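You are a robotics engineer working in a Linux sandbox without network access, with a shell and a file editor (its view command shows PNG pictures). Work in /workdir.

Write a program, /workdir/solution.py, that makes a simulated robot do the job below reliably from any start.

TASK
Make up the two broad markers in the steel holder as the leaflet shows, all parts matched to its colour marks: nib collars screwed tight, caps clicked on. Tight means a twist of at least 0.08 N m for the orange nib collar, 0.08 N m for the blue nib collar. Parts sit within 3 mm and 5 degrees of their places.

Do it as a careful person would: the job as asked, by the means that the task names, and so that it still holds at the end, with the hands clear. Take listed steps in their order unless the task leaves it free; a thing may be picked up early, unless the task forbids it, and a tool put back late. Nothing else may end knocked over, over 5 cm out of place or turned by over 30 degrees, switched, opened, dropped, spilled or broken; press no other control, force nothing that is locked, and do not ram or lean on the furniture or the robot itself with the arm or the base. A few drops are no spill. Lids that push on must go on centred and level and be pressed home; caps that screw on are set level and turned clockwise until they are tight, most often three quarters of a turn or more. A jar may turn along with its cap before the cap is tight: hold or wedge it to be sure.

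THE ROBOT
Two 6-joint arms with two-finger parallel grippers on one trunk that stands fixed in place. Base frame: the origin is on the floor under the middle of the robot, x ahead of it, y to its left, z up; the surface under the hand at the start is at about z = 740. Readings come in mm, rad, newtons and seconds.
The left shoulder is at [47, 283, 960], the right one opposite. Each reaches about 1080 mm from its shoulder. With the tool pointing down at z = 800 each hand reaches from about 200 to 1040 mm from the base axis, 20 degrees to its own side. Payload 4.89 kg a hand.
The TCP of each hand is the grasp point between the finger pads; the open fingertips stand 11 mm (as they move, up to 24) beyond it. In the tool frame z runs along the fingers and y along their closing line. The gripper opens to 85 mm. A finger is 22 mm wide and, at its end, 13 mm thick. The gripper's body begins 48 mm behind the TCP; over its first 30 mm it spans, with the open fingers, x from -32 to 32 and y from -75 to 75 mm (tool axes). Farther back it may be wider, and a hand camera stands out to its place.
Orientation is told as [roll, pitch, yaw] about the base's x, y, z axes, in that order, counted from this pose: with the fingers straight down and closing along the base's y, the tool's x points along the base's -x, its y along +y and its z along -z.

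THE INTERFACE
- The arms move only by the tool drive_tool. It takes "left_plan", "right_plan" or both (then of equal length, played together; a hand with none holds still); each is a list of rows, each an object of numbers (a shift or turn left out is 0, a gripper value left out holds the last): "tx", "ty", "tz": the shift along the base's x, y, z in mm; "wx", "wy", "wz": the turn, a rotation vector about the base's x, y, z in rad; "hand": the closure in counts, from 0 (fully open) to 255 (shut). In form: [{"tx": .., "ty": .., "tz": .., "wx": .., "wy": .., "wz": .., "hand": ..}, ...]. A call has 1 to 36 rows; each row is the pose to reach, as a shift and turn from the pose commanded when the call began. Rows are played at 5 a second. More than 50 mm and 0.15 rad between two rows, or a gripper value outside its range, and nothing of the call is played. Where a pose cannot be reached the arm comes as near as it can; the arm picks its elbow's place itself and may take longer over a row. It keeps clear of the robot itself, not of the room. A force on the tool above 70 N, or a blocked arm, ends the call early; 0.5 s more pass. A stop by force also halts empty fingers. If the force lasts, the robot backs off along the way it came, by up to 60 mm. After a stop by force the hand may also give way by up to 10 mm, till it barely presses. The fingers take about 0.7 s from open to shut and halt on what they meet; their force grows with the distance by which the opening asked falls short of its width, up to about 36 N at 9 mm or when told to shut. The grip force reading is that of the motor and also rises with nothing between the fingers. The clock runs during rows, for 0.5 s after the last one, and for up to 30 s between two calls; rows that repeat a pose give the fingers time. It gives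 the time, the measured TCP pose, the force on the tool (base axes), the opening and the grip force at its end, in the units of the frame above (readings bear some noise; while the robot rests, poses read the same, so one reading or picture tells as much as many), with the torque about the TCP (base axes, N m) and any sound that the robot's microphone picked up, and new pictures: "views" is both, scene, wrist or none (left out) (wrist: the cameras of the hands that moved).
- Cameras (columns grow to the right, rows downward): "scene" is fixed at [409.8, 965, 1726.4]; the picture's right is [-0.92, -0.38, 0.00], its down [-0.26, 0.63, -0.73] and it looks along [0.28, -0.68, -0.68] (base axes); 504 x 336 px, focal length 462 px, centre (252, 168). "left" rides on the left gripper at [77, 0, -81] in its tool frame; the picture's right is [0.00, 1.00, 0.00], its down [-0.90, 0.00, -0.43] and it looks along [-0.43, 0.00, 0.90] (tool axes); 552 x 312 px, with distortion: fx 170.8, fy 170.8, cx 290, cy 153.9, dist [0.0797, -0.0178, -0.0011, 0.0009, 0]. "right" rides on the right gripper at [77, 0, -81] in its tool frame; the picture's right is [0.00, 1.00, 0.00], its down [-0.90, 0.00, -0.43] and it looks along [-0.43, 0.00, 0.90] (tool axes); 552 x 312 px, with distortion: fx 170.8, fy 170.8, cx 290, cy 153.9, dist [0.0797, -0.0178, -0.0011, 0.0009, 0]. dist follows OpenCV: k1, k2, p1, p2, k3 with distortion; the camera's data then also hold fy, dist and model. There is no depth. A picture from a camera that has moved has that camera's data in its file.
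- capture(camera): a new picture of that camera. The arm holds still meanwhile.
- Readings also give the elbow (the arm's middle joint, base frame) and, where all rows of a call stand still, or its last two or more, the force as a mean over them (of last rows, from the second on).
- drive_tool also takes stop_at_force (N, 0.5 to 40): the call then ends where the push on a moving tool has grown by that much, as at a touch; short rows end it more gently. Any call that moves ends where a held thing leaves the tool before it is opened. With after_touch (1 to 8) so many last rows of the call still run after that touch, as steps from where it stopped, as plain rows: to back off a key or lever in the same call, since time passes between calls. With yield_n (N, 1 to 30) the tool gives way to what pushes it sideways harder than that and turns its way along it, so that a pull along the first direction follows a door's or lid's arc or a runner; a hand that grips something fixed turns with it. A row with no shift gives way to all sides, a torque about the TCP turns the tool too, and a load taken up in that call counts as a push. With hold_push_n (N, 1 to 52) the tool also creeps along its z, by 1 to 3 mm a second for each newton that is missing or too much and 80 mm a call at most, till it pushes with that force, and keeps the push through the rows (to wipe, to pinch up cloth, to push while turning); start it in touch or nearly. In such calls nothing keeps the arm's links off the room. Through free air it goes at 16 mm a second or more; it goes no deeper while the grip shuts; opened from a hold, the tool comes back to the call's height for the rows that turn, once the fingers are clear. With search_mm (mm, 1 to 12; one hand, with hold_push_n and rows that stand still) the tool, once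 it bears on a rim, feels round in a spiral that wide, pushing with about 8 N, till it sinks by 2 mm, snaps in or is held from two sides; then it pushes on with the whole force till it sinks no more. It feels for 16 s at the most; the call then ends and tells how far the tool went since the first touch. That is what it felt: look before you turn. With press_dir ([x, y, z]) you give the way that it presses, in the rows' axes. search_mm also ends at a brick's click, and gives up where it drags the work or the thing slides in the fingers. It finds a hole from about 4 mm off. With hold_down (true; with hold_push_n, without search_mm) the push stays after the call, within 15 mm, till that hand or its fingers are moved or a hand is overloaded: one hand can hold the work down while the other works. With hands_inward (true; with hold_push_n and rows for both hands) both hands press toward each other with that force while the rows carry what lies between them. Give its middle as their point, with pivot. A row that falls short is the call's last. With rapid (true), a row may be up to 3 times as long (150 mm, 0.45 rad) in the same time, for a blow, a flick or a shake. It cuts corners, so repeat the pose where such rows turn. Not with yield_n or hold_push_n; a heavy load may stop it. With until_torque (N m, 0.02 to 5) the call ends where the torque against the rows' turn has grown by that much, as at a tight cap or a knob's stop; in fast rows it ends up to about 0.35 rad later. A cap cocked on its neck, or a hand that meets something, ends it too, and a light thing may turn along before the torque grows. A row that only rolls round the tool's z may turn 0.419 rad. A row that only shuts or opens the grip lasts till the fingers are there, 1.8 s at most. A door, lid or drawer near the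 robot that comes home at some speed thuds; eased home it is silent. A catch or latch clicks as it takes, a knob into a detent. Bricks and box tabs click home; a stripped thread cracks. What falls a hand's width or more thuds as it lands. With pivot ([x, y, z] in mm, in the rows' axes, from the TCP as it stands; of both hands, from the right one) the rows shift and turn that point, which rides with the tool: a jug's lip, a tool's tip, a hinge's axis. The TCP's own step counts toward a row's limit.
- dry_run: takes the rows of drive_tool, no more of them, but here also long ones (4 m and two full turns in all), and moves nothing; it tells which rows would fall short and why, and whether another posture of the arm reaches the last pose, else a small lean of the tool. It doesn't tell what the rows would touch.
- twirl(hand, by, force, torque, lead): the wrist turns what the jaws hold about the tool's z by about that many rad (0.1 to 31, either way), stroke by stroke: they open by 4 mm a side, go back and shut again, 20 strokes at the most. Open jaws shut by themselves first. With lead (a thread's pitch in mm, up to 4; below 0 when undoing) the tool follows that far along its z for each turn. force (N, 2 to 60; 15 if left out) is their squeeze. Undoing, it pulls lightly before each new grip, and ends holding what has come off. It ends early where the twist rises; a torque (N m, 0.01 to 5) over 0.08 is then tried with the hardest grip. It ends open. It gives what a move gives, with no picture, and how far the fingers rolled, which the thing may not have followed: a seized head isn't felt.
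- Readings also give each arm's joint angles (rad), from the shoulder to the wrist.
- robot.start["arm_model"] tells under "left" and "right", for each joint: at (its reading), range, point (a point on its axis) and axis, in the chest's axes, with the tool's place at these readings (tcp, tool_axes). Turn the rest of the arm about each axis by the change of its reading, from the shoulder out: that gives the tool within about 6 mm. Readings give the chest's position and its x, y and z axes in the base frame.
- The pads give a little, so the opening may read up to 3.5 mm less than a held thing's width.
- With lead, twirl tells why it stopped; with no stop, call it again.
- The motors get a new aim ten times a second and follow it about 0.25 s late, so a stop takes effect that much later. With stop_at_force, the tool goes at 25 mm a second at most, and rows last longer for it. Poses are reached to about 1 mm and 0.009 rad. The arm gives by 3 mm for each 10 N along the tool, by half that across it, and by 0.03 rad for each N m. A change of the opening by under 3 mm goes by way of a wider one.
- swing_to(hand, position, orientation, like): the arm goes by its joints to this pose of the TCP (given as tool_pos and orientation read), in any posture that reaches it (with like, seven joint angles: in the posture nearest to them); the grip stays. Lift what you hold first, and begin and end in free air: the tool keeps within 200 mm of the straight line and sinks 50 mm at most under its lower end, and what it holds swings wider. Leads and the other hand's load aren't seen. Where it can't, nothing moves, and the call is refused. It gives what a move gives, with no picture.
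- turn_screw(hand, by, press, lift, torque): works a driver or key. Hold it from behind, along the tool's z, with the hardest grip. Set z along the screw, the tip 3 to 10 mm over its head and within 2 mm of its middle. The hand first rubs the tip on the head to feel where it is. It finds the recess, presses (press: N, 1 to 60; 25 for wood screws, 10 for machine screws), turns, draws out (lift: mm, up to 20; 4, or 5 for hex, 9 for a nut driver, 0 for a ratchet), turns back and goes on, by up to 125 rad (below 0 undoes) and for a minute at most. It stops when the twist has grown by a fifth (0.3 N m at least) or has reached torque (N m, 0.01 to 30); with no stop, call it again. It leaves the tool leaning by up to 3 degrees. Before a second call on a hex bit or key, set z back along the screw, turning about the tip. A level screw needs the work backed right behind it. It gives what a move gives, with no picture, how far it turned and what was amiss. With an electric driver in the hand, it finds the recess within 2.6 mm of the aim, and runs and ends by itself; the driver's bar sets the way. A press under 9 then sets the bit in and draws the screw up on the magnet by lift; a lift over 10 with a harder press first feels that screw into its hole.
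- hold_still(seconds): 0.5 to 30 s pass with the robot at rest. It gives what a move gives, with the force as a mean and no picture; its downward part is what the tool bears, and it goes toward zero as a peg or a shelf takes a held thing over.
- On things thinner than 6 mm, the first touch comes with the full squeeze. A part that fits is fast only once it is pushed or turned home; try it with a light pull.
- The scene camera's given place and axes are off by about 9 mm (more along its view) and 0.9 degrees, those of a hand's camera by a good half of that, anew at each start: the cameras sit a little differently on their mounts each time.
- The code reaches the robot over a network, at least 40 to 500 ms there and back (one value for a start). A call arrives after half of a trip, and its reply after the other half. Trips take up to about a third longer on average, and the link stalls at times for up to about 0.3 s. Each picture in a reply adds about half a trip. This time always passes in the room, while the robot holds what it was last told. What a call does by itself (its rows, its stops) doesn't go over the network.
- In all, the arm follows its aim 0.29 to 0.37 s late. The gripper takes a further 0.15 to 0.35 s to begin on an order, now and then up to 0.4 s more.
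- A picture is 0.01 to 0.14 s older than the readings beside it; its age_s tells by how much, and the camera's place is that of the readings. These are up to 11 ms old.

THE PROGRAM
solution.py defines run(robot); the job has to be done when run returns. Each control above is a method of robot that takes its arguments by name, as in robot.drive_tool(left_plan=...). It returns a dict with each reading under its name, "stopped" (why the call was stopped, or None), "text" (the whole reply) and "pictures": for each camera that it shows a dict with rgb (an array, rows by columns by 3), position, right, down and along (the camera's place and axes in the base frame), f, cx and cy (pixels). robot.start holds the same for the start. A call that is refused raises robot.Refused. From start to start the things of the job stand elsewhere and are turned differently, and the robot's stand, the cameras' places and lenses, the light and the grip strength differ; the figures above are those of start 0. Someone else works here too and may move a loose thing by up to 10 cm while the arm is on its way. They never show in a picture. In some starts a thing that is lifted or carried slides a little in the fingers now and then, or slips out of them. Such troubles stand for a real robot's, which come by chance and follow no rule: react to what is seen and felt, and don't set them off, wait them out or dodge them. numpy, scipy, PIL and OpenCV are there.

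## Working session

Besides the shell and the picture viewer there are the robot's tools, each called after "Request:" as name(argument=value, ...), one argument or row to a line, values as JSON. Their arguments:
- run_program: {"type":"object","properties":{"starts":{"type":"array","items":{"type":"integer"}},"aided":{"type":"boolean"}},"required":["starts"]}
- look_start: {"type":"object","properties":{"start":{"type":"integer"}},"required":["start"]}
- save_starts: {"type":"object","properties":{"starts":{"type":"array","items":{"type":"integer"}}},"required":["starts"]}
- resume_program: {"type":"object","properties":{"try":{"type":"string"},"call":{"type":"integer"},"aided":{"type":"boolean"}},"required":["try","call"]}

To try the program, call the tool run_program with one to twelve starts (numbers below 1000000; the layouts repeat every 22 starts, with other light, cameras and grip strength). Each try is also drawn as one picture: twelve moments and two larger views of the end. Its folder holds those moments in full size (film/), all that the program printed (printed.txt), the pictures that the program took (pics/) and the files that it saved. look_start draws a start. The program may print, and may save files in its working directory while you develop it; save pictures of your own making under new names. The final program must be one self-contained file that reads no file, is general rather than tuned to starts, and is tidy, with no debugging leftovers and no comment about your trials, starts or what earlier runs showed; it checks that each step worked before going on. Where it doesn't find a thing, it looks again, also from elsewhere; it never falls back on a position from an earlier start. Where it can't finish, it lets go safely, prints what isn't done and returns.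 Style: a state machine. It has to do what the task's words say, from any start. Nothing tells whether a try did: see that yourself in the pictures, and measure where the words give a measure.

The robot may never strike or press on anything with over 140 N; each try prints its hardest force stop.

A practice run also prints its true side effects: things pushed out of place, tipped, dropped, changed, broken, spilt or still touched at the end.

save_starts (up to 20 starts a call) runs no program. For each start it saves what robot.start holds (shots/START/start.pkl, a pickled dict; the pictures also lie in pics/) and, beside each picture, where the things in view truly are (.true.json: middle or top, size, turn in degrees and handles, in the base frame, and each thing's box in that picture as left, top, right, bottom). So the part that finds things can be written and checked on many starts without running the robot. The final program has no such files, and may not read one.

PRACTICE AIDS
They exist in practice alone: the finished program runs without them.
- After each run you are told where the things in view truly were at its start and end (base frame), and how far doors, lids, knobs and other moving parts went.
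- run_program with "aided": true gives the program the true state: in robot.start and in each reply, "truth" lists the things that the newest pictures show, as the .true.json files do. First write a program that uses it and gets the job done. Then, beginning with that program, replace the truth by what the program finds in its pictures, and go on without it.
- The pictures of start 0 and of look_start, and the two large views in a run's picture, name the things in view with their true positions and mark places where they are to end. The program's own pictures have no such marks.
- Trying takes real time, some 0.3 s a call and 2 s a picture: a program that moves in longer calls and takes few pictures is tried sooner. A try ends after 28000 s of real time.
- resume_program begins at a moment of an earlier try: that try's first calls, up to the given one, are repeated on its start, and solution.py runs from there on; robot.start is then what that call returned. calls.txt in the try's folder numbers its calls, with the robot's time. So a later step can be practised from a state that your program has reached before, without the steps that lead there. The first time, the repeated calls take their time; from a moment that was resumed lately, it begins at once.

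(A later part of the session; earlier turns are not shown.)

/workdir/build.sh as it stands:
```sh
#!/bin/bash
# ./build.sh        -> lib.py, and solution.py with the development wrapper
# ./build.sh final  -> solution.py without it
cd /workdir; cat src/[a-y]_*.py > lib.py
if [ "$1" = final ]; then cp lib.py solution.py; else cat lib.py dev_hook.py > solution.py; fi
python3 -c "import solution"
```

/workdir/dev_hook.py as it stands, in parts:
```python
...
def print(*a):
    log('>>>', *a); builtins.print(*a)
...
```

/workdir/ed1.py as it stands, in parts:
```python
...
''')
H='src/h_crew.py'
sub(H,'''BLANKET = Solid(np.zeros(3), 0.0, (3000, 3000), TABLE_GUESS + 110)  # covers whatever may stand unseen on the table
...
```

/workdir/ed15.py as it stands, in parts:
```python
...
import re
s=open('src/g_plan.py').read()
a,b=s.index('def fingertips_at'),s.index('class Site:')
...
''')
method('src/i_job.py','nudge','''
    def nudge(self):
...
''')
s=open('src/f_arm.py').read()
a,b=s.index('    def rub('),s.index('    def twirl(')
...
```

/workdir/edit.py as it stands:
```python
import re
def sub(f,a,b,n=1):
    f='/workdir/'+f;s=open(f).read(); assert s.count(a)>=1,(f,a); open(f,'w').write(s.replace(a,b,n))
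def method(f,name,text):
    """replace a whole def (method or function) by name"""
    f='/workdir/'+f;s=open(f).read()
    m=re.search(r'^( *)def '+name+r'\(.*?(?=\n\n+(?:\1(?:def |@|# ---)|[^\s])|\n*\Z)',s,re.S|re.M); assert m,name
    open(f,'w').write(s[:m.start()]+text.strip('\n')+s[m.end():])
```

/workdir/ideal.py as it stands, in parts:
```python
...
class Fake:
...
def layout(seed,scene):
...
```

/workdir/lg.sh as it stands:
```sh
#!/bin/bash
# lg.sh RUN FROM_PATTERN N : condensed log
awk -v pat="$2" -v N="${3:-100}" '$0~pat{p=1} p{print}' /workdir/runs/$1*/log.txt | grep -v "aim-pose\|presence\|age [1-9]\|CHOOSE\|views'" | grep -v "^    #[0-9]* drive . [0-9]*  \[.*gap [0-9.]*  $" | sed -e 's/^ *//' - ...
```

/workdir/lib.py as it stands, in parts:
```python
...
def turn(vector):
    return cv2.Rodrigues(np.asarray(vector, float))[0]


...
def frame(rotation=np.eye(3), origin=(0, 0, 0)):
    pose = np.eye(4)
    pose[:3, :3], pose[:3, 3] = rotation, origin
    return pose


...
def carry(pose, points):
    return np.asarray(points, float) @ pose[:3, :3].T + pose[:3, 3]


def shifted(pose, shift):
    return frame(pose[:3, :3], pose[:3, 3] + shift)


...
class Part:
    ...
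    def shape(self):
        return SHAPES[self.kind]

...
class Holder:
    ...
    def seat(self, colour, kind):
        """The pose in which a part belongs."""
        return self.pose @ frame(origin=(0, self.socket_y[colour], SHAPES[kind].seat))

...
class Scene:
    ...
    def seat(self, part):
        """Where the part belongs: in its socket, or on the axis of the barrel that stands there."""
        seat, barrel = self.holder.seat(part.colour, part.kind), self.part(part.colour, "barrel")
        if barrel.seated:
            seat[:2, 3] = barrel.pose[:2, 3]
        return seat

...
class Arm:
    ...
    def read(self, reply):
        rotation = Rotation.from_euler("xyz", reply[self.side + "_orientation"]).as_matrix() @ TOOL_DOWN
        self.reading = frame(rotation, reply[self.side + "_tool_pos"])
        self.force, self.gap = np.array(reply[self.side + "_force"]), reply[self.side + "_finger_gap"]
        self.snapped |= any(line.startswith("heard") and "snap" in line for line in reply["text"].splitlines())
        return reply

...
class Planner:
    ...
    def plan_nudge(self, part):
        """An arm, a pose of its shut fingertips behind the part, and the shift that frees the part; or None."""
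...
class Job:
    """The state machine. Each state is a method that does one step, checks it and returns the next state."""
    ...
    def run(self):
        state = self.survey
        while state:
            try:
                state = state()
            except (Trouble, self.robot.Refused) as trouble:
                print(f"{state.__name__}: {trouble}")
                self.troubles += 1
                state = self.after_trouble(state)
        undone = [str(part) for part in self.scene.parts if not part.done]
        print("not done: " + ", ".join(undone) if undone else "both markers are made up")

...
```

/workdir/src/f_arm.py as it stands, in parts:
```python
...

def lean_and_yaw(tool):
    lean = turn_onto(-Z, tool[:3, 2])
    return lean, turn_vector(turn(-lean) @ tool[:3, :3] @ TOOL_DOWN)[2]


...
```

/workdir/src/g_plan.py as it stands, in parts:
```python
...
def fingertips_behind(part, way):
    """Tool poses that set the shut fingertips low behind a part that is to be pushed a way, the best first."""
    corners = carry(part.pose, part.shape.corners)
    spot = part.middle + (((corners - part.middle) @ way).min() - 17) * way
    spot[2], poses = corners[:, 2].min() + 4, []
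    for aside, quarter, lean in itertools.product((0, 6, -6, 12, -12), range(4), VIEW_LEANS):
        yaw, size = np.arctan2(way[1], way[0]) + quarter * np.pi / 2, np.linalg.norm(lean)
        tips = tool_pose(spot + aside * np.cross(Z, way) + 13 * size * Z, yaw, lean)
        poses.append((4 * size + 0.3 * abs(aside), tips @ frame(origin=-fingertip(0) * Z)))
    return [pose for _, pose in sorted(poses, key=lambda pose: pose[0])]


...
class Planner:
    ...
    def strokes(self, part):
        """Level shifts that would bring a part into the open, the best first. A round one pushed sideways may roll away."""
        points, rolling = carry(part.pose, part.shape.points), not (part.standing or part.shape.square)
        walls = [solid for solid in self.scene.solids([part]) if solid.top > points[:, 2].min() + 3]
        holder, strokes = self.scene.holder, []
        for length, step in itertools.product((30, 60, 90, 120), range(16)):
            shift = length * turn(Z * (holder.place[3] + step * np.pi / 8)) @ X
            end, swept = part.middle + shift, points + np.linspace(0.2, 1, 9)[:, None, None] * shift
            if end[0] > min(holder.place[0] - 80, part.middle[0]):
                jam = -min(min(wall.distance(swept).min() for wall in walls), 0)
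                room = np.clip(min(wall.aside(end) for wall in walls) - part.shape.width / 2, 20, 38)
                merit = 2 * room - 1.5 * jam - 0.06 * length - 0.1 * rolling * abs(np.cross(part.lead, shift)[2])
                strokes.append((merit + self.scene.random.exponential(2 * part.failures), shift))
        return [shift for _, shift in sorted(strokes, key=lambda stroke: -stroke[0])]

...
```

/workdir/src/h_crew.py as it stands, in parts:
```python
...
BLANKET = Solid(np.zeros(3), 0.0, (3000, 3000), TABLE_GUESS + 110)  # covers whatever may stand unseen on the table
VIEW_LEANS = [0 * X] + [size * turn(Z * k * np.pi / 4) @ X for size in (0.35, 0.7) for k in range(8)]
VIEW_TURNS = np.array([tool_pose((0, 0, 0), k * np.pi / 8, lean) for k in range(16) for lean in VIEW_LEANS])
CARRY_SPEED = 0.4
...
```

```bash
cd /workdir && for r in 73 76 78 79; do echo "=== $r"; ./lg.sh 025_start$r 'INJECT drop' 2500 | grep  "NUDGE\|plan_nudge\|>>>\|INJECT\|find_part\|thud\|MAKE_ROOM" | grep -v "None\|injected" | cut -c1-150 | uniq; done
```

```text
=== 73
!!! INJECT drop blue cartridge
.find_part blue cartridge views 2 (array([831.2, -37.6, 795.4]), array([0., 0., 1.]))
!!! INJECT drop orange collar
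.find_part orange collar views 2 (array([847.8, -74. , 774.9]), array([0., 0., 1.]))
!!! INJECT drop blue collar
#176 drive r 1  [811.1 -67.6 938.1] f [ 0.   0.  -0.3] gap 44.5 heard: thud 
>>> the blue collar is nowhere to be seen
>>> not done: orange collar, blue collar, orange cap, blue cap
=== 76
!!! INJECT drop blue cartridge
.find_part blue cartridge views 2 (array([781.4, -10.7, 795.9]), array([0., 0., 1.]))
!!! INJECT drop orange collar
.find_part orange collar views 2 (array([799.2, -67.2, 761.7]), array([-0.4,  0.8, -0.4]))
!!! INJECT drop blue collar
#172 drive r 5  [784.4 -55.4 928.4] f [ 0.6 -0.3 -0.6] gap 44.4 heard: thud 
#173 drive r 1  [784.4 -55.4 928.4] f [ 0.7 -0.2 -0.1] gap 44.4 heard: thud 
>>> the blue collar is nowhere to be seen
>>> not done: orange collar, blue collar, orange cap, blue cap
=== 78
!!! INJECT drop blue cartridge
.find_part blue cartridge views 2 (array([811.2,  32. , 754.2]), array([-0.2,  1. ,  0. ]))
[305s cpu 78] MAKE_ROOM blue cartridge
!!! INJECT drop blue collar
.find_part blue collar views 2 (array([768.5,  37.8, 762.6]), array([-0.4, -0.9,  0. ]))
[372s cpu 118] MAKE_ROOM blue cartridge
!!! INJECT drop blue cap
#145 drive l 2  [783.2  43.5 899.2] f [ 0.2  0.3 -0.2] gap 44.1 heard: thud, thud, thud, thud 
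>>> the blue cap is nowhere to be seen
>>> not done: blue cartridge, orange collar, blue collar, orange cap, blue cap
=== 79
!!! INJECT drop blue cartridge
.find_part blue cartridge views 2 (array([843.3,   8.7, 794.8]), array([0., 0., 1.]))
!!! INJECT drop orange collar
#166 drive l 1  [835.6 -10.2 883. ] f [ 1.1 -1.   0. ] gap 43.9 heard: thud 
.find_part orange collar views 2 (array([835.6, -71.4, 762.4]), array([-0.8, -0.7,  0. ]))
!!! INJECT drop blue collar
#183 drive r 1  [829.7   1.1 878.1] f [-0.6  0.3 -0.3] gap 44.1 heard: thud 
.find_part blue collar views 2 (array([832.7, -26.1, 762. ]), array([-0.2, -1. , -0.2]))
[558s cpu 112] MAKE_ROOM blue collar
[558s cpu 149] NUDGE orange collar
.plan_nudge right tool [880.8 -59.1 776. ] z [0.0, 0.0, -1.0] shift [-110.9  -45.8    0. ]
.find_part orange collar views 2 (array([728.9, -87.1, 760.6]), array([-0.9, -0.2, -0.4]))
[819s cpu 191] MAKE_ROOM blue collar
[819s cpu 202] NUDGE blue collar
.plan_nudge right tool [833.1 -76.3 777.2] z [0.0, 0.34, -0.94] shift [-0.1 30.   0. ]
.find_part blue collar views 2 (array([828.1,  -1.9, 762.4]), array([-0.5, -0.9,  0. ]))
[909s cpu 235] MAKE_ROOM blue collar
[909s cpu 249] NUDGE blue collar
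.plan_nudge right tool [828.1 -61.6 779.4] z [0.0, 0.64, -0.76] shift [-0.1 30.   0. ]
.find_part blue collar views 2 (array([822.8,   8.8, 762.4]), array([-0.7, -0.8,  0. ]))
[980s cpu 273] MAKE_ROOM blue collar
[980s cpu 284] NUDGE blue collar
.plan_nudge left tool [840.5  61.1 779. ] z [-0.24, -0.24, -0.94] shift [  0.1 -30.    0. ]
.find_part blue collar views 2 (array([822.1, -12.9, 762.4]), array([-0.6, -0.8,  0. ]))
[1086s cpu 327] MAKE_ROOM blue collar
[1086s cpu 341] NUDGE blue collar
.plan_nudge right tool [828.2 -72.4 779.4] z [0.0, 0.64, -0.76] shift [-0.1 30.   0. ]
.find_part blue collar views 2 (array([823.6,  -3.8, 762.4]), array([-0.6, -0.8,  0. ]))
[1163s cpu 373] MAKE_ROOM blue collar
[1163s cpu 388] NUDGE blue collar
.plan_nudge right tool [829.5 -62.1 779.4] z [0.0, 0.64, -0.76] shift [-0.1 30.   0. ]
.find_part blue collar views 2 (array([827.1,   4. , 762.4]), array([-0.7, -0.7,  0. ]))
[1240s cpu 418] MAKE_ROOM blue collar
[1240s cpu 431] NUDGE blue collar
.plan_nudge right tool [838.6 -42.3 779. ] z [-0.24, 0.24, -0.94] shift [-0.1 30.   0. ]
.find_part blue collar views 2 (array([827.7,  18. , 762.4]), array([-0.8, -0.6,  0. ]))
>>> approach: the blue collar does not fit the close picture
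.find_part blue collar views 2 (array([722.3, 320.6, 754.4]), array([-0.1,  1. ,  0. ]))
>>> transfer: the orange cap left the fingers
.find_part orange cap views 2 (array([978.3,  47.2, 754.4]), array([1., 0., 0.]))
!!! INJECT drop blue cap
#434 drive l 1  [837.1  79.9 922.4] f [ 0.  -0.1 -0.6] gap 44.1 heard: thud, thud 
#435 drive l 5  [836.8  79.2 972.1] f [-0.4 -0.2 -0.1] gap 44.1 heard: thud, thud 
>>> the blue cap is nowhere to be seen
>>> not done: orange cap, blue cap
```

```bash
cd /workdir && for r in 70 77; do echo "=== $r"; ./lg.sh 025_start$r 'INJECT drop' 3500 | awk '/plan_nudge/{c=2} /stop_a/&&c>0{c--;print;next} /plan_nudge|>>>|INJECT|find_part/{print}' | grep -v "None\|injected" | sed 's/array//g; s/.find_part//; s/gap.*$//' | cut -c1-120 | uniq; done
```

```text
=== 70
!!! INJECT drop blue cartridge
 blue cartridge views 2 (([836.6,  82.8, 795.8]), ([0., 0., 1.]))
!!! INJECT drop orange collar
 orange collar views 2 (([833.1, 100.3, 763.4]), ([0.5, 0.9, 0. ]))
!!! INJECT drop blue collar
 blue collar views 2 (([826.4, 134.2, 762.5]), ([ 0. , -1. , -0.2]))
.plan_nudge left tool [851.4  59.1 780. ] z [-0.24, -0.24, -0.94] shift [-0. 30.  0.]
#174 drive l 8 {'stop_a': 3} [850.7  58.9 781.1] f [ 0.6  0.6 -0.5] 
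#175 drive l 9 {'stop_a': 6} [850.9  88.7 780.4] f [1.  1.3 0.2] 
>>> the blue collar is no longer where it was
 orange collar views 2 (([837.1, 125.2, 761.6]), ([ 0.3,  0.9, -0.4]))
 blue collar views 2 (([823.6, 152.1, 763.4]), ([-0.2, -1. ,  0. ]))
.plan_nudge left tool [838.2 176.8 778.2] z [-0.0, -0.34, -0.94] shift [  0. -30.   0.]
#247 drive l 9 {'stop_a': 3} [838.1 177.1 778.2] f [-0.6  0.   0.6] 
#248 drive l 9 {'stop_a': 6} [838.2 150.9 777.6] f [0.2 0.7 0.1] 
 orange collar views 2 (([837.4, 116.7, 761.6]), ([ 0.2,  0.9, -0.4]))
.plan_nudge left tool [837.3 169.4 778.1] z [-0.0, -0.34, -0.94] shift [  0. -30.   0.]
#257 drive l 9 {'stop_a': 3} [837.8 169.4 777.2] f [-0.5 -0.3  0.6] 
#258 drive l 9 {'stop_a': 6} [838.1 139.7 777.8] f [-0.5  0.2 -0.2] 
 orange collar views 2 (([840.7, 106.4, 761.6]), ([ 0.1,  0.9, -0.4]))
.plan_nudge left tool [840.4 165.6 778.5] z [-0.0, -0.64, -0.76] shift [  0. -30.   0.]
#269 drive l 7 {'stop_a': 3} [840.8 166.1 777.7] f [-0.5 -0.5 -0.4] 
#270 drive l 9 {'stop_a': 6} [840.8 145.6 777.3] f [-0.2 -0.2 -0.1] 
 orange collar views 2 (([840.9, 104.9, 761.6]), ([ 0.1,  0.9, -0.4]))
.plan_nudge left tool [840.2 164.1 778.5] z [-0.0, -0.64, -0.76] shift [  0. -30.   0.]
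#281 drive l 7 {'stop_a': 3} [841.  164.1 778.5] f [ 0.4 -0.2  0.8] 
#282 drive l 9 {'stop_a': 6} [840.9 142.3 779.2] f [ 3.3 -2.1  0.8] 
 orange collar views 2 (([840.9, 102.9, 761.6]), ([ 0. ,  0.9, -0.4]))
.plan_nudge left tool [840.6 162.2 778.5] z [-0.0, -0.64, -0.76] shift [  0. -30.   0.]
#293 drive l 7 {'stop_a': 3} [841.5 161.9 778.2] f [-0.8 -0.1  0. ] 
#294 drive l 9 {'stop_a': 6} [841.2 131.9 779. ] f [0.3 0.6 1.4] 
 orange collar views 2 (([841.4,  96.4, 761.6]), ([-0. ,  0.9, -0.4]))
.plan_nudge left tool [841.4 155.3 778.5] z [-0.0, -0.64, -0.76] shift [  0. -30.   0.]
#304 drive l 7 {'stop_a': 3} [841.3 156.4 778. ] f [ 0.2 -0.6  0. ] 
#305 drive l 9 {'stop_a': 6} [841.1 125.9 778. ] f [-0.1  0.4 -0.1] 
 orange collar views 2 (([841.5,  89.1, 761.6]), ([-0. ,  0.9, -0.4]))
.plan_nudge left tool [841.3 148.1 778.5] z [-0.0, -0.64, -0.76] shift [  0. -30.   0.]
#314 drive l 7 {'stop_a': 3} [841.7 148.7 777.3] f [ 0.7 -0.2  0.5] 
#315 drive l 9 {'stop_a': 6} [841.6 119.  777.2] f [ 0.2 -0.6 -0.2] 
 orange collar views 2 (([842.5,  81.7, 761.6]), ([-0. ,  0.9, -0.4]))
.plan_nudge none
>>> nudge: there is no way to get at the orange collar
 orange collar views 2 (([842.3,  81.7, 761.6]), ([-0. ,  0.9, -0.4]))
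.plan_nudge none
>>> nudge: there is no way to get at the orange collar
 orange collar views 2 (([842.3,  81.8, 761.6]), ([-0. ,  0.9, -0.4]))
>>> not done: orange collar, orange cap, blue cap
=== 77
!!! INJECT drop blue cartridge
 blue cartridge views 2 (([804.5,  31.4, 795.4]), ([0., 0., 1.]))
!!! INJECT drop orange collar
 orange collar views 2 (([793.5,  26.6, 761.2]), ([-0.7,  0.6, -0.4]))
!!! INJECT drop blue collar
 blue collar views 2 (([771.5,  49.6, 761.2]), ([-0.3, -0.9, -0.4]))
.plan_nudge none
>>> nudge: there is no way to get at the blue collar
 blue collar views 2 (([761.5,  67.4, 763. ]), ([-0.9,  0.3,  0. ]))
.plan_nudge left tool [807.6  68.4 774.7] z [0.0, 0.0, -1.0] shift [  -0.1 -120.     0. ]
#205 drive l 11 {'stop_a': 3} [808.3  68.  775.3] f [ 0.2 -0.2  0.2] 
#206 drive l 33 {'stop_a': 6} [807.    6.5 774.4] f [0.4 0.1 0.2] 
 orange collar views 2 (([782.3,  -1.5, 763. ]), ([0.2, 1. , 0. ]))
.plan_nudge right tool [790.8 -46.8 779.6] z [-0.34, 0.0, -0.94] shift [ 0. 30.  0.]
#219 drive r 9 {'stop_a': 3} [789.7 -45.4 782.2] f [-0.1  1.4  0.1] 
#220 drive r 9 {'stop_a': 6} [790.1 -20.7 780.9] f [0.3 0.2 0.8] 
 orange collar views 2 (([780.1,  21.4, 763. ]), ([-0.1,  1. ,  0. ]))
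.plan_nudge left tool [809.5  98.6 779.9] z [-0.46, -0.46, -0.76] shift [-21.2 -21.2   0. ]
#235 drive l 7 {'stop_a': 3} [809.3  97.4 778.8] f [-0.3 -0.5  0.7] 
#236 drive l 9 {'stop_a': 6} [805.5  93.9 779.4] f [0.3 0.3 0.1] 
 blue collar views 2 (([771.7,  55.1, 763. ]), ([-0.2, -1. ,  0. ]))
.plan_nudge left tool [804.5 -16.8 779.6] z [-0.24, -0.24, -0.94] shift [-11.5  27.7   0. ]
#248 drive l 8 {'stop_a': 3} [805.5 -17.2 781.2] f [ 0.1  0.9 -0.4] 
 orange collar views 2 (([781.3,  18.9, 763. ]), ([0., 1., 0.]))
.plan_nudge left tool [797.3  97.3 779.6] z [-0.34, 0.0, -0.94] shift [-11.5 -27.7   0. ]
#260 drive l 8 {'stop_a': 3} [797.9  98.  779.2] f [ 0.5  0.2 -0.4] 
#261 drive l 9 {'stop_a': 6} [786.1  69.1 779. ] f [0.1 0.  0.5] 
 blue collar views 2 (([772. ,  33.5, 763. ]), ([-0.2, -1. ,  0. ]))
.plan_nudge none
>>> nudge: there is no way to get at the orange collar
 orange collar views 2 (([783.5,   9.3, 763. ]), ([0.3, 1. , 0. ]))
.plan_nudge none
>>> nudge: there is no way to get at the blue collar
 blue collar views 2 (([771.8,  33.6, 763. ]), ([-0.2, -1. ,  0. ]))
.plan_nudge right tool [788.9 -48.2 779.9] z [-0.46, 0.46, -0.76] shift [11.5 27.7  0. ]
#292 drive r 7 {'stop_a': 3} [789.4 -48.9 780.8] f [0.1 0.3 0.5] 
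#293 drive r 9 {'stop_a': 6} [800.2 -21.4 780.5] f [-0.4  0.3  0. ] 
 orange collar views 2 (([791.6,  22.9, 761.2]), ([-0. ,  0.9, -0.4]))
.plan_nudge none
>>> nudge: there is no way to get at the blue collar
 blue collar views 2 (([772.6,  38.8, 763. ]), ([-0.1, -1. ,  0. ]))
.plan_nudge left tool [804.3  66.6 774.6] z [0.0, 0.0, -1.0] shift [  -0.1 -120.     0. ]
#315 drive l 10 {'stop_a': 3} [804.6  64.5 772.9] f [0.  0.1 0.3] 
#316 drive l 33 {'stop_a': 6} [805.6 -54.  772.7] f [0.8 0.5 0.2] 
 orange collar views 2 (([774.4, -60.3, 761.2]), ([ 0.4,  0.8, -0.4]))
>>> the blue cap is no longer where it was
 blue cap views 3 (([ 854.1, -160.3,  766.4]), ([0., 0., 1.]))
.plan_nudge left tool [781.2  83.3 779.6] z [-0.34, 0.0, -0.94] shift [ -0. -30.   0.]
#390 drive l 8 {'stop_a': 3} [781.6  83.9 779.8] f [0.1 0.8 1.2] 
#391 drive l 9 {'stop_a': 6} [782.5  53.6 778.8] f [-0.5 -0.4  0.2] 
 blue collar views 2 (([770.4,  16.5, 761.2]), ([-0.2, -0.9, -0.4]))
.plan_nudge left tool [785.   61.  779.2] z [-0.34, 0.0, -0.94] shift [ -0. -60.   0.]
#407 drive l 9 {'stop_a': 3} [783.6  61.9 780. ] f [ 0.6 -0.1 -0.2] 
#408 drive l 17 {'stop_a': 6} [785.4  32.1 780.4] f [ 0.1 -0.8  0.6] 
 blue collar views 2 (([769.2,  -6.7, 763. ]), ([-0.3, -1. ,  0. ]))
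.plan_nudge right tool [786.3 -63.4 779.9] z [-0.46, 0.46, -0.76] shift [ 0.1 90.   0. ]
#423 drive r 7 {'stop_a': 3} [787.4 -62.1 781. ] f [-0.3  1.4  0.1] 
#424 drive r 25 {'stop_a': 6} [786.3 -26.7 780.9] f [-0.2  0.   0.2] 
 blue collar views 2 (([767.8,   3. , 763.2]), ([-0.4, -0.9, -0.2]))
.plan_nudge right tool [784.9 -53.  781. ] z [-0.46, 0.46, -0.76] shift [ 0. 60.  0.]
#436 drive r 8 {'stop_a': 3} [785.1 -54.1 781. ] f [ 0.4  0.5 -0.2] 
#437 drive r 17 {'stop_a': 6} [784.8   6.1 782.2] f [ 1.1 -1.8  2.9] 
 blue collar views 2 (([776.3,  37.4, 761.2]), ([-0.6, -0.7, -0.4]))
>>> not done: blue collar, orange cap, blue cap
```

```bash
cd /workdir && sed -n '/^def layout/,/^def /p' ideal.py | head -30; cat > t31.py <<'EOF'
import sys; a=sys.argv[1:]; sys.argv=['x','0','0']
from ideal import *
import lib
def scene(hx,hy,xy,yaw,blue_on):
    rb=Fake();job=Job(rb);rb.job=job;s=job.scene
    for a in job.crew.arms: a.bias=np.eye(4);a.aim=a.pose;rb.T[a.side]=a.pose
    layout(0,s);s.holder.place=np.array([hx,hy,784.,0]);s.leaflet=None
    p=s.parts[4]
    for q in s.parts[:4]+[s.parts[5]]*blue_on: q.pose=s.seat(q);q.seated=True
    for k,q in enumerate(s.parts[5+blue_on:]): q.pose=frame(origin=(650,-400+60*k,740))
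    R=turn(Z*yaw)@turn(Y*np.radians(111));p.pose=frame(R,np.r_[hx+xy[0],hy+xy[1],0]-R@p.shape.middle);p.pose=shifted(p.pose,Z*(748.4-carry(p.pose,p.shape.corners)[:,2].min()))
    return job,s,p
for hx in (726,776):
  for y in (50,10,-30):
    job,s,p=scene(hx,75,(62,y),1.4,1);p.failures=1
    t=time.process_time();r=job.planner.plan_nudge(p);print(hx,y,r and (r[0].side,r[1][:3,3]-s.holder.place[:3],r[1][:3,2].round(2).tolist(),r[2]),'%.0fs'%(time.process_time()-t),flush=True)
EOF
python3 t31.py
```

```text
def layout(seed,scene):
    g=np.random.default_rng(seed)
    hx=g.choice([726,726,726,776]);hy=g.choice([-75,-25,25,75,125])
    scene.holder=Holder([hx,hy,784,0],1);yaw=g.uniform(-.3,.18)
    scene.leaflet=Leaflet(np.array([hx+g.uniform(348,440),hy+g.uniform(-20,105),740]),yaw,LEAFLET_HALF,740+LEAFLET_HEIGHT)
    for p,slot in zip(scene.parts[2:4],scene.slots()[::-1]): p.pose=slot
    for p in scene.parts:
        while p.pose is None:
            xy=np.array([hx+g.uniform(-122,238),hy+g.uniform(-320,325),0]);lean=0 if g.random()<.72 else g.choice(p.shape.leans[1:])
            R=turn(Z*g.uniform(0,6.3))@turn(Y*lean);pose=frame(R,xy-R@p.shape.middle);c=carry(pose,p.shape.corners);lv=scene.level(c)
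            if np.ptp(lv)>0 or lv[0]>750: continue
            pose=shifted(pose,Z*(lv[0]-c[:,2].min()+.4));pts=carry(pose,p.shape.points)
            if min(s.aside(pts).min() for s in scene.solids()[2:])<GAP or scene.leaflet.aside(pts).min()<15: continue
            p.pose=pose
GAP=float(os.environ.get('GAP',18))
def trial(seed):
726 50 ('left', array([70.3,  3. , -4.3]), [-0.34, 0.0, -0.94], array([ 0., 90.,  0.])) 0s
726 10 ('left', array([70.3, 54.1, -4.3]), [-0.34, 0.0, -0.94], array([ -0., -60.,   0.])) 3s
726 -30 ('left', array([73.9, 19.9, -4.3]), [-0.24, -0.24, -0.94], array([  -0., -120.,    0.])) 1s
776 50 ('left', array([67.9, 99.9, -4.3]), [-0.24, -0.24, -0.94], array([ -0., -60.,   0.])) 11s
776 10 ('left', array([73.9, 59.9, -4.3]), [-0.24, -0.24, -0.94], array([ -0., -60.,   0.])) 3s
776 -30 ('left', array([73.9, 19.9, -4.3]), [-0.24, -0.24, -0.94], array([ -0., -60.,   0.])) 6s
```

```bash
cd /workdir && cp src/g_plan.py tmp/g_plan_keep.py && python3 - <<'EOF'
from edit import *
sub('src/g_plan.py','range(4), VIEW_LEANS):','range(4), leans(0.18, 0.35, 0.6)):')
sub('src/g_plan.py','itertools.product((30, 60, 90, 120), range(16))','itertools.product((40, 70, 100, 130), range(16))')
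sub('src/g_plan.py','itertools.product((0, 6, -6, 12, -12), range(4)','itertools.product((0, 5, -5, 11, -11), range(4)')
sub('src/h_crew.py','''VIEW_LEANS = [0 * X] + [size * turn(Z * k * np.pi / 4) @ X for size in (0.35, 0.7) for k in range(8)]
''','')
sub('src/h_crew.py','for lean in VIEW_LEANS]','for lean in leans(0.35, 0.7)]')
sub('src/f_arm.py','''def lean_and_yaw(tool):''','''def leans(*sizes):
    """No lean, and leans of the given sizes in eight directions, as rotation vectors."""
    return [0 * X] + [size * turn(Z * k * np.pi / 4) @ X for size in sizes for k in range(8)]


def lean_and_yaw(tool):''')
EOF
grep -n "leans" src/*.py | cut -c1-140; ./build.sh; python3 t31.py
```

```text
src/b_shapes.py:55:    def __init__(self, pieces, width, seat, entry, play, hold, labels=(), square=False, leans=(0, 90)):
src/b_shapes.py:57:        self.seat, self.entry, self.play, self.hold, self.leans = seat, entry, play, hold, np.radians(leans)
src/b_shapes.py:105:    return Shape(pieces, 30, seat=52, entry=20, play=7.5, hold=(0, 24), leans=(0, 90, 111))
src/b_shapes.py:110:# the axis that the pads may bear on; leans: how it can come to rest
src/b_shapes.py:144:    """The leaflet on its stand; its face leans back from the near side of the footprint."""
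src/e_scene.py:214:        leans = part.shape.leans if part.last_place is None else [*part.shape.leans, PROPPED_LEAN]
src/e_scene.py:219:                for lean in leans if useful else ():
src/e_scene.py:221:            for agreement, pose in sorted(guesses, key=lambda guess: -guess[0])[:3 * len(leans) + 1]:
src/e_scene.py:253:        lean = min([*shape.leans, np.pi], key=lambda lean: abs(lean - angle_between(axis, Z)))
src/f_arm.py:14:def leans(*sizes):
src/f_arm.py:15:    """No lean, and leans of the given sizes in eight directions, as rotation vectors."""
src/f_arm.py:235:        A held part is kept as low as the solids allow. If all are out of reach, the wrist leans back to make up for it."""
src/g_plan.py:51:    for aside, quarter, lean in itertools.product((0, 5, -5, 11, -11), range(4), leans(0.18, 0.35, 0.6)):
src/h_crew.py:6:VIEW_TURNS = np.array([tool_pose((0, 0, 0), k * np.pi / 8, lean) for k in range(16) for lean in leans(0.35, 0.7)])
726 50 ('left', array([70.3,  3. , -4.3]), [-0.34, 0.0, -0.94], array([  0., 100.,   0.])) 2s
726 10 ('left', array([ 65.3, -37. ,  -4.3]), [-0.34, 0.0, -0.94], array([  0., 130.,   0.])) 1s
726 -30 ('left', array([71.3, 14.1, -5.4]), [-0.18, 0.0, -0.98], array([  -0., -100.,    0.])) 1s
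776 50 ('left', array([76.1, -0.1, -5.4]), [-0.13, 0.13, -0.98], array([  0., 100.,   0.])) 4s
776 10 ('left', array([71.3, 54.1, -5.4]), [-0.18, 0.0, -0.98], array([ -0., -70.,   0.])) 5s
776 -30 ('left', array([76.1, 17.1, -5.4]), [-0.13, -0.13, -0.98], array([  -0., -100.,    0.])) 1s
```

```bash
cd /workdir && sed -i 's/^def leans(\*sizes)/def lean_vectors(*sizes)/' src/f_arm.py && sed -i 's/ leans(0\./ lean_vectors(0./' src/g_plan.py src/h_crew.py && python3 - <<'EOF'
from edit import *
sub('src/i_job.py','''            except (Trouble, self.robot.Refused) as trouble:
''','''            except Exception as trouble:  # whatever went wrong, no hand may be left holding a part
''')
EOF
./build.sh; for m in black yapf autopep8 pyflakes pycodestyle ruff pylint; do python3 -c "import $m" 2>/dev/null && echo have $m; done; for n in 100 110 120 130 140; do echo $n $(awk -v n=$n 'length>n' lib.py | wc -l); done; python3 - <<'EOF'
import ast,re,collections
src=open('/workdir/lib.py').read();t=ast.parse(src)
names=collections.Counter(re.findall(r'[A-Za-z_]\w*',src))
for n in ast.walk(t):
    if isinstance(n,(ast.FunctionDef,ast.ClassDef)) and names[n.name]<2: print('unused def',n.name)
    if isinstance(n,ast.Name) and isinstance(n.ctx,ast.Store) and names[n.id]<2: print('unused name',n.id,n.lineno)
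    if isinstance(n,ast.Attribute) and isinstance(n.ctx,ast.Store) and names[n.attr]<2: print('unused attr',n.attr)
    if isinstance(n,ast.FunctionDef):
        loads={m.id for m in ast.walk(n) if isinstance(m,ast.Name) and isinstance(m.ctx,ast.Load)}
        for m in ast.walk(n):
            if isinstance(m,ast.Name) and isinstance(m.ctx,ast.Store) and m.id not in loads and m.id!='_': print('unused local',n.name,m.id)
        for a in n.args.args:
            if a.arg not in loads and a.arg!='self': print('unused arg',n.name,a.arg)
EOF
sed -n 155,260p src/c_view.py
```

```text
100 214
110 110
120 47
130 16
140 5
unused def __str__

    def shown(self, view):
        """The share of the holder's edges that a view should show."""
        return sample(view.bare, view.project(carry(self.pose, self.points))).mean()

    def best_shift(self, view, reach):
        """The shift in the picture that lays the holder's edges best onto the edges seen."""
        pose = self.pose
        pixels, normals = image_normals(view, carry(pose, self.points), self.tangents @ pose[:3, :3].T)
        shifts = np.array(list(itertools.product(range(-reach, reach + 1), repeat=2)), float)
        total = np.zeros(len(shifts))
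        for channel in (0, 2):
            chosen = self.channels == channel
            image, places = np.ascontiguousarray(view.image[..., channel]), pixels[chosen] + shifts[:, None]
            drop = sample(image, places - 1.2 * normals[chosen]) - sample(image, places + 1.2 * normals[chosen])
            total += (np.clip(drop, -10, 40) * sample(view.bare, places + 1.2 * normals[chosen])).sum(1)
        return shifts[total.argmax()], total.max() / len(pixels) / 40

    def match(self, view, reach, shift=0.0):
        """Pairs the holder's edge points with edges in the picture."""
        pose = self.pose
        pixels, normals = image_normals(view, carry(pose, self.points), self.tangents @ pose[:3, :3].T)
        pixels += shift
        offsets, drops = np.zeros((2, len(pixels)))
        for channel in (0, 2):
            chosen = self.channels == channel
            image = np.ascontiguousarray(view.image[..., channel])
            offsets[chosen], drops[chosen] = find_drops(image, pixels[chosen], normals[chosen], reach)
        good = (drops > 15) & (sample(view.bare, pixels + [[[-2]], [[reach + 1]]] * normals) > 0.9).all(0)
        return self.points[good], (pixels + offsets[:, None] * normals)[good], normals[good]

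    def adjust(self, views, cameras=(), reaches=(3, 2, 1.5), shifts=None, spread=(20, 20, 6, 0.3)):
        """Fits the holder's place, and the mounts of the given cameras, to the views.

        Returns the share of the edge points that fit in each view."""
        guess = self.place.copy()

        def residuals(values):
            self.place = values[:4]
            for camera, error in zip(cameras, values[4:].reshape(-1, 6)):
                camera.error = error
            pose, errors = self.pose, []
            for view, (points, found, normals) in zip(views, matches):
                view.update_pose()
                errors.append(((view.project(carry(pose, points)) - found) * normals).sum(1))
            return errors

        def weighted(values):
            errors = np.concatenate(residuals(values)) / tolerance
            mounts = values[4:].reshape(-1, 6) / MOUNT_SPREAD
            robust = np.sign(errors) * np.sqrt(np.log1p(errors ** 2))
            return np.r_[0.4 * robust, (values[:4] - guess) / spread, mounts.ravel()]

        for step, reach in enumerate(reaches):
            offsets = shifts if shifts is not None and step == 0 else [0.0] * len(views)
            matches = [self.match(view, reach, shift) for view, shift in zip(views, offsets)]
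            tolerance = max(0.3, reach ** 2 / 10)
            start = np.concatenate([self.place] + [camera.error for camera in cameras])
            fitted = residuals(least_squares(weighted, start, x_scale="jac", max_nfev=25).x)
        return np.array([(np.abs(errors) < 0.7).sum() / len(self.points) for errors in fitted])


def spot_holder(views):
    """Looks for the pair of colour marks beside two sockets; returns the holder or None."""
    height = TABLE_GUESS - TABLE_LEVEL
    grid = np.stack(np.meshgrid(np.arange(400.0, 1100, 2), np.arange(-600.0, 600, 2), [height]), -1)[:, :, 0]
    guesses = []
    for view in views:
        pixels, spots = view.project(grid), []
        for colour in COLOURS:
            plan = (sample(view.mask[colour], pixels) > 0.5).astype(np.uint8)
            _, _, stats, centres = cv2.connectedComponentsWithStats(plan)
            spots.append([grid[0, 0, :2] + 2 * c for c, s in zip(centres, stats) if 20 < s[cv2.CC_STAT_AREA] < 300])
        for orange, blue in itertools.product(*spots):
            if abs(np.linalg.norm(orange - blue) - SOCKET_SPACING) < 10:
                for side in (1, -1):
                    across = unit(orange - blue) * side
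                    ahead = np.array([across[1], -across[0]])
                    holder = Holder([*((orange + blue) / 2 - MARK_X * ahead), height, np.arctan2(*ahead[::-1])], side)
                    guesses.append((holder, view, *holder.best_shift(view, 5)))
    best, best_share = None, 0.45
    for holder, view, shift, _ in sorted(guesses, key=lambda guess: -guess[3])[:6]:
        share = holder.adjust([view], shifts=[shift], spread=(20, 20, 15, 0.3))[0]
        if share > best_share:
            best, best_share = holder, share
    return best


def fit_mounts(holder, views):
    """Fits the cameras' mounts and the holder's place together; returns the share of fitting edges per view."""
    cameras = list({id(view.camera): view.camera for view in views}.values())
    for _ in range(2):
        found = [holder.best_shift(view, 10) for view in views]
        usable = [k for k, (_, score) in enumerate(found) if score > 0.3]
        if usable:
            holder.adjust([views[k] for k in usable], cameras, (4, 3, 2), [found[k][0] for k in usable])
        for view in views:
            view.update_pose()
    return holder.adjust(views, cameras, (2, 1.5))
```

```bash
cd /workdir && cp lib.py tmp/lib_before_tidy.py && for f in src/*.py; do awk -v f=$(basename $f) 'length>120{print f":"NR":"$0}' $f; done
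```

```text
b_shapes.py:41:    finger = [((-11, inner, tip - 38), (11, inner + 13, tip), 6, 0), ((-14, inner + 7, tip - 58), (14, inner + 28, tip - 42), 10, 4),
b_shapes.py:46:        grid = np.array(list(itertools.product(*(np.linspace(a, b, 2 + int((b - a) / spacing)) for a, b in zip(low, high)))))
b_shapes.py:72:        grid = np.array(list(itertools.product(across, across, np.arange(-0.3 * spacing, self.height + spacing, spacing))))
b_shapes.py:103:    pieces = [(prism(circle(14.2), OUTLINE_INSET, 24.6, circle(14.7)), True), (prism(circle(10.9), 24.6, 41.3, circle(10.3)), False),
b_shapes.py:112:          "cartridge": Shape([(prism(circle(6.3), OUTLINE_INSET, 95.0), True)], 13, seat=-24, entry=86, play=50, hold=(30, 96)),
b_shapes.py:114:          "cap": Shape([(prism(circle(14.7), OUTLINE_INSET, 37), True)], 30, seat=76.4, entry=30, play=3.5, hold=(0, 37))}
d_fit.py:21:    for corners, coloured in sorted(shape.pieces, key=lambda piece: -max(piece[0][0, 2] - eye[2], eye[2] - piece[0][-1, 2])):
d_fit.py:30:        ring = cv2.convexHull(np.float32(view.flatten(carry(pose, corners))), clockwise=True, returnPoints=False).ravel()
e_scene.py:90:        for shift, spread, handicap in ((0.0, (1, 1, 0.05, 0.01), 0.0), (holder.best_shift(view, reach)[0], (9, 9, 0.05, 0.03), 0.1)):
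e_scene.py:116:        share, pose = best_fit(part, [shifted(seat, Z * lift) for lift in np.arange(0, part.shape.entry + 4, 4)], views, spread, **options)
e_scene.py:118:            share, pose = best_fit(part, [pose @ frame(turn(Z * k * np.pi / 4)) for k in range(4)], views, spread, **options)
e_scene.py:217:                useful = [k for k, view in enumerate(views) if view.sees(seed) and in_sight(view, seed[None], solids)[0]]
f_arm.py:61:        tcp, across, along = carry(chest, model["tcp"]), chest[:3, :3] @ model["axis"][1], chest[:3, :3] @ model["tool_axes"][2]
f_arm.py:65:        self.upper, self.lower = (np.linalg.norm(np.cross(link, across)) for link in (elbow - self.shoulder, forearm_end - elbow))
f_arm.py:103:        points = carry(self.grip, np.r_[self.held.shape.corners, self.held.shape.points[::3]]) if self.held else np.zeros((0, 3))
f_arm.py:121:        elbow = self.shoulder + forward * outward + np.sqrt(np.maximum(self.upper ** 2 - forward ** 2, 0)) * np.cross(outward, across)
f_arm.py:122:        centres = [wrist + 70 * along, wrist, wrist - 40 * along, (wrist + knuckle) / 2, knuckle, knuckle - 30 * link, (knuckle + end) / 2]
f_arm.py:208:        reply = self.read(self.robot.twirl(hand=self.side, by=float(2 * np.pi * turns), force=20, torque=torque, lead=lead))
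f_arm.py:222:        ways = [[(start + run / 2, 0.5)], [(nest, 0.0), (nest, 1.0)]]  # points on the way, and the share of the turn made there
f_arm.py:223:        ways += [[(start + share * run + bulge * np.cross(run, Z), share)] for bulge in (0.25, -0.25, 0.55, -0.55) for share in (0.3, 0.7)]
f_arm.py:224:        for way, whole_swing in itertools.product(ways, (swing, swing - 2 * np.pi * np.sign(swing))[:1 + (abs(swing) > 0.5)]):
f_arm.py:230:            yield np.array([tool_pose(step[:3], yaw + step[3] * whole_swing, lean + step[3] * (last_lean - lean)) for step in steps])
f_arm.py:235:        A held part is kept as low as the solids allow. If all are out of reach, the wrist leans back to make up for it."""
f_arm.py:246:                    poses[:, 2, 3] = arched(poses[:, 2, 3] + self.lifts(poses, spheres, solids, 40.0 if self.bumped else 16.0))
f_arm.py:261:        return np.max([(solid.cover(centres, radii + margin) - centres[..., 2]).max(1) for solid in solids], 0, initial=0)
g_plan.py:17:        for depth, height in itertools.product(depths, np.arange(shape.hold[0] - 2, shape.hold[1] + 3, 5 if depths[0] else 2)):
g_plan.py:22:            crowded = any(((surface > np.add(low, -4)) & (surface < np.add(high, 4))).all(1).any() for low, high in BODY_BOXES)
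g_plan.py:74:        tips = self.tools[..., 2, 3] + fingertip(shape.width) * self.tools[..., 2, 2] - 11 * np.abs(self.tools[..., 2, 0])
g_plan.py:77:        floor = max((solid.top for solid in solids if solid.aside(middle) < 0 and solid.top < pose[2, 3] + 1), default=0)
g_plan.py:85:            cost = (lean / 0.8) ** 2 + 8 * slant + (np.maximum(25 - spare, 0) / 20) ** 2 + 0.05 * roll ** 2 + np.maximum(np.abs(roll) - 2.3, 0) * 2
g_plan.py:145:        poses = [pose for pose in poses if all(other is part or other.pose is None or apart(other.pose, pose)[0] > 20 for other in scene.parts)]
g_plan.py:160:        grip_costs = grip_costs + self.scene.random.exponential(2.0 * max(part.failures - 1, 0), len(grips))  # no rut after failures
g_plan.py:168:        last = Site(self.scene.release_pose(part), shape, grips, self.arms, self.scene.round_seat(part), shape.entry + 30) if to_seat else None
g_plan.py:177:        return Leg(self.arms[arm], grips[grip], first.tool(arm, grip), site.tool(arm, grip), None if site is last else site.pose, cost)
g_plan.py:180:        """Level shifts that would bring a part into the open, the best first. A round one pushed sideways may roll away."""
g_plan.py:202:                if arm.reaches(way).all() and all(arm.clearance(poses, spheres, near).min() > LEAST_CLEARANCE for poses, near in checks):
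g_plan.py:211:            pending = [(site, arm, grip) for start, (arm, grip, end) in zip(starts, hops) for site in (start, end) if not site.checked[arm, grip]]
h_crew.py:6:VIEW_TURNS = np.array([tool_pose((0, 0, 0), k * np.pi / 8, lean) for k in range(16) for lean in lean_vectors(0.35, 0.7)])
h_crew.py:79:            costs = (sight[:, 0] / 0.4) ** 2 + ((sight[:, 1] + 0.1) / 0.25) ** 2 + 4 * (1 + tools[:, 2, 2]) + 0.1 * roll ** 2
i_job.py:93:            spots = [((*part.last_place[:2], TABLE_GUESS), np.pi + bearing, 1.2, 290) for bearing in (0, 1.6, -1.6)] + spots
i_job.py:104:        ends = sorted([outward for outward in (cap.axis, -cap.axis) if outward[2] > -0.5], key=lambda outward: outward[0])
i_job.py:107:            self.crew.look_at(cap.middle, swing + (np.pi if upward else np.arctan2(*outward[1::-1])), 1.3 if upward else 0.7, 175)
i_job.py:218:        if part.kind == "cartridge" and abs(part.axis[2]) < 0.03:  # so thin that the fingertips need all the depth there is
i_job.py:234:        guesses = [shifted(view.tool @ turned(grip, Y * swing, PAD_MIDDLE), -drop * Z) for drop in drops for swing in swings]
i_job.py:235:        share, pose = best_fit(self.part, guesses, [view], (0.2, 1, 4, 0, 0.05 * any(swings), 0), solids=self.scene.fixtures(),
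i_job.py:247:                best = max(best, (share - handicap - SLIDE_HANDICAP * slide, slide, grip if slide > 2.0 else unslid), key=lambda fit: fit[0])
i_job.py:380:        """Turns the collar clockwise until the twist shows that it is tight. One that has jammed above its seat is undone."""
```

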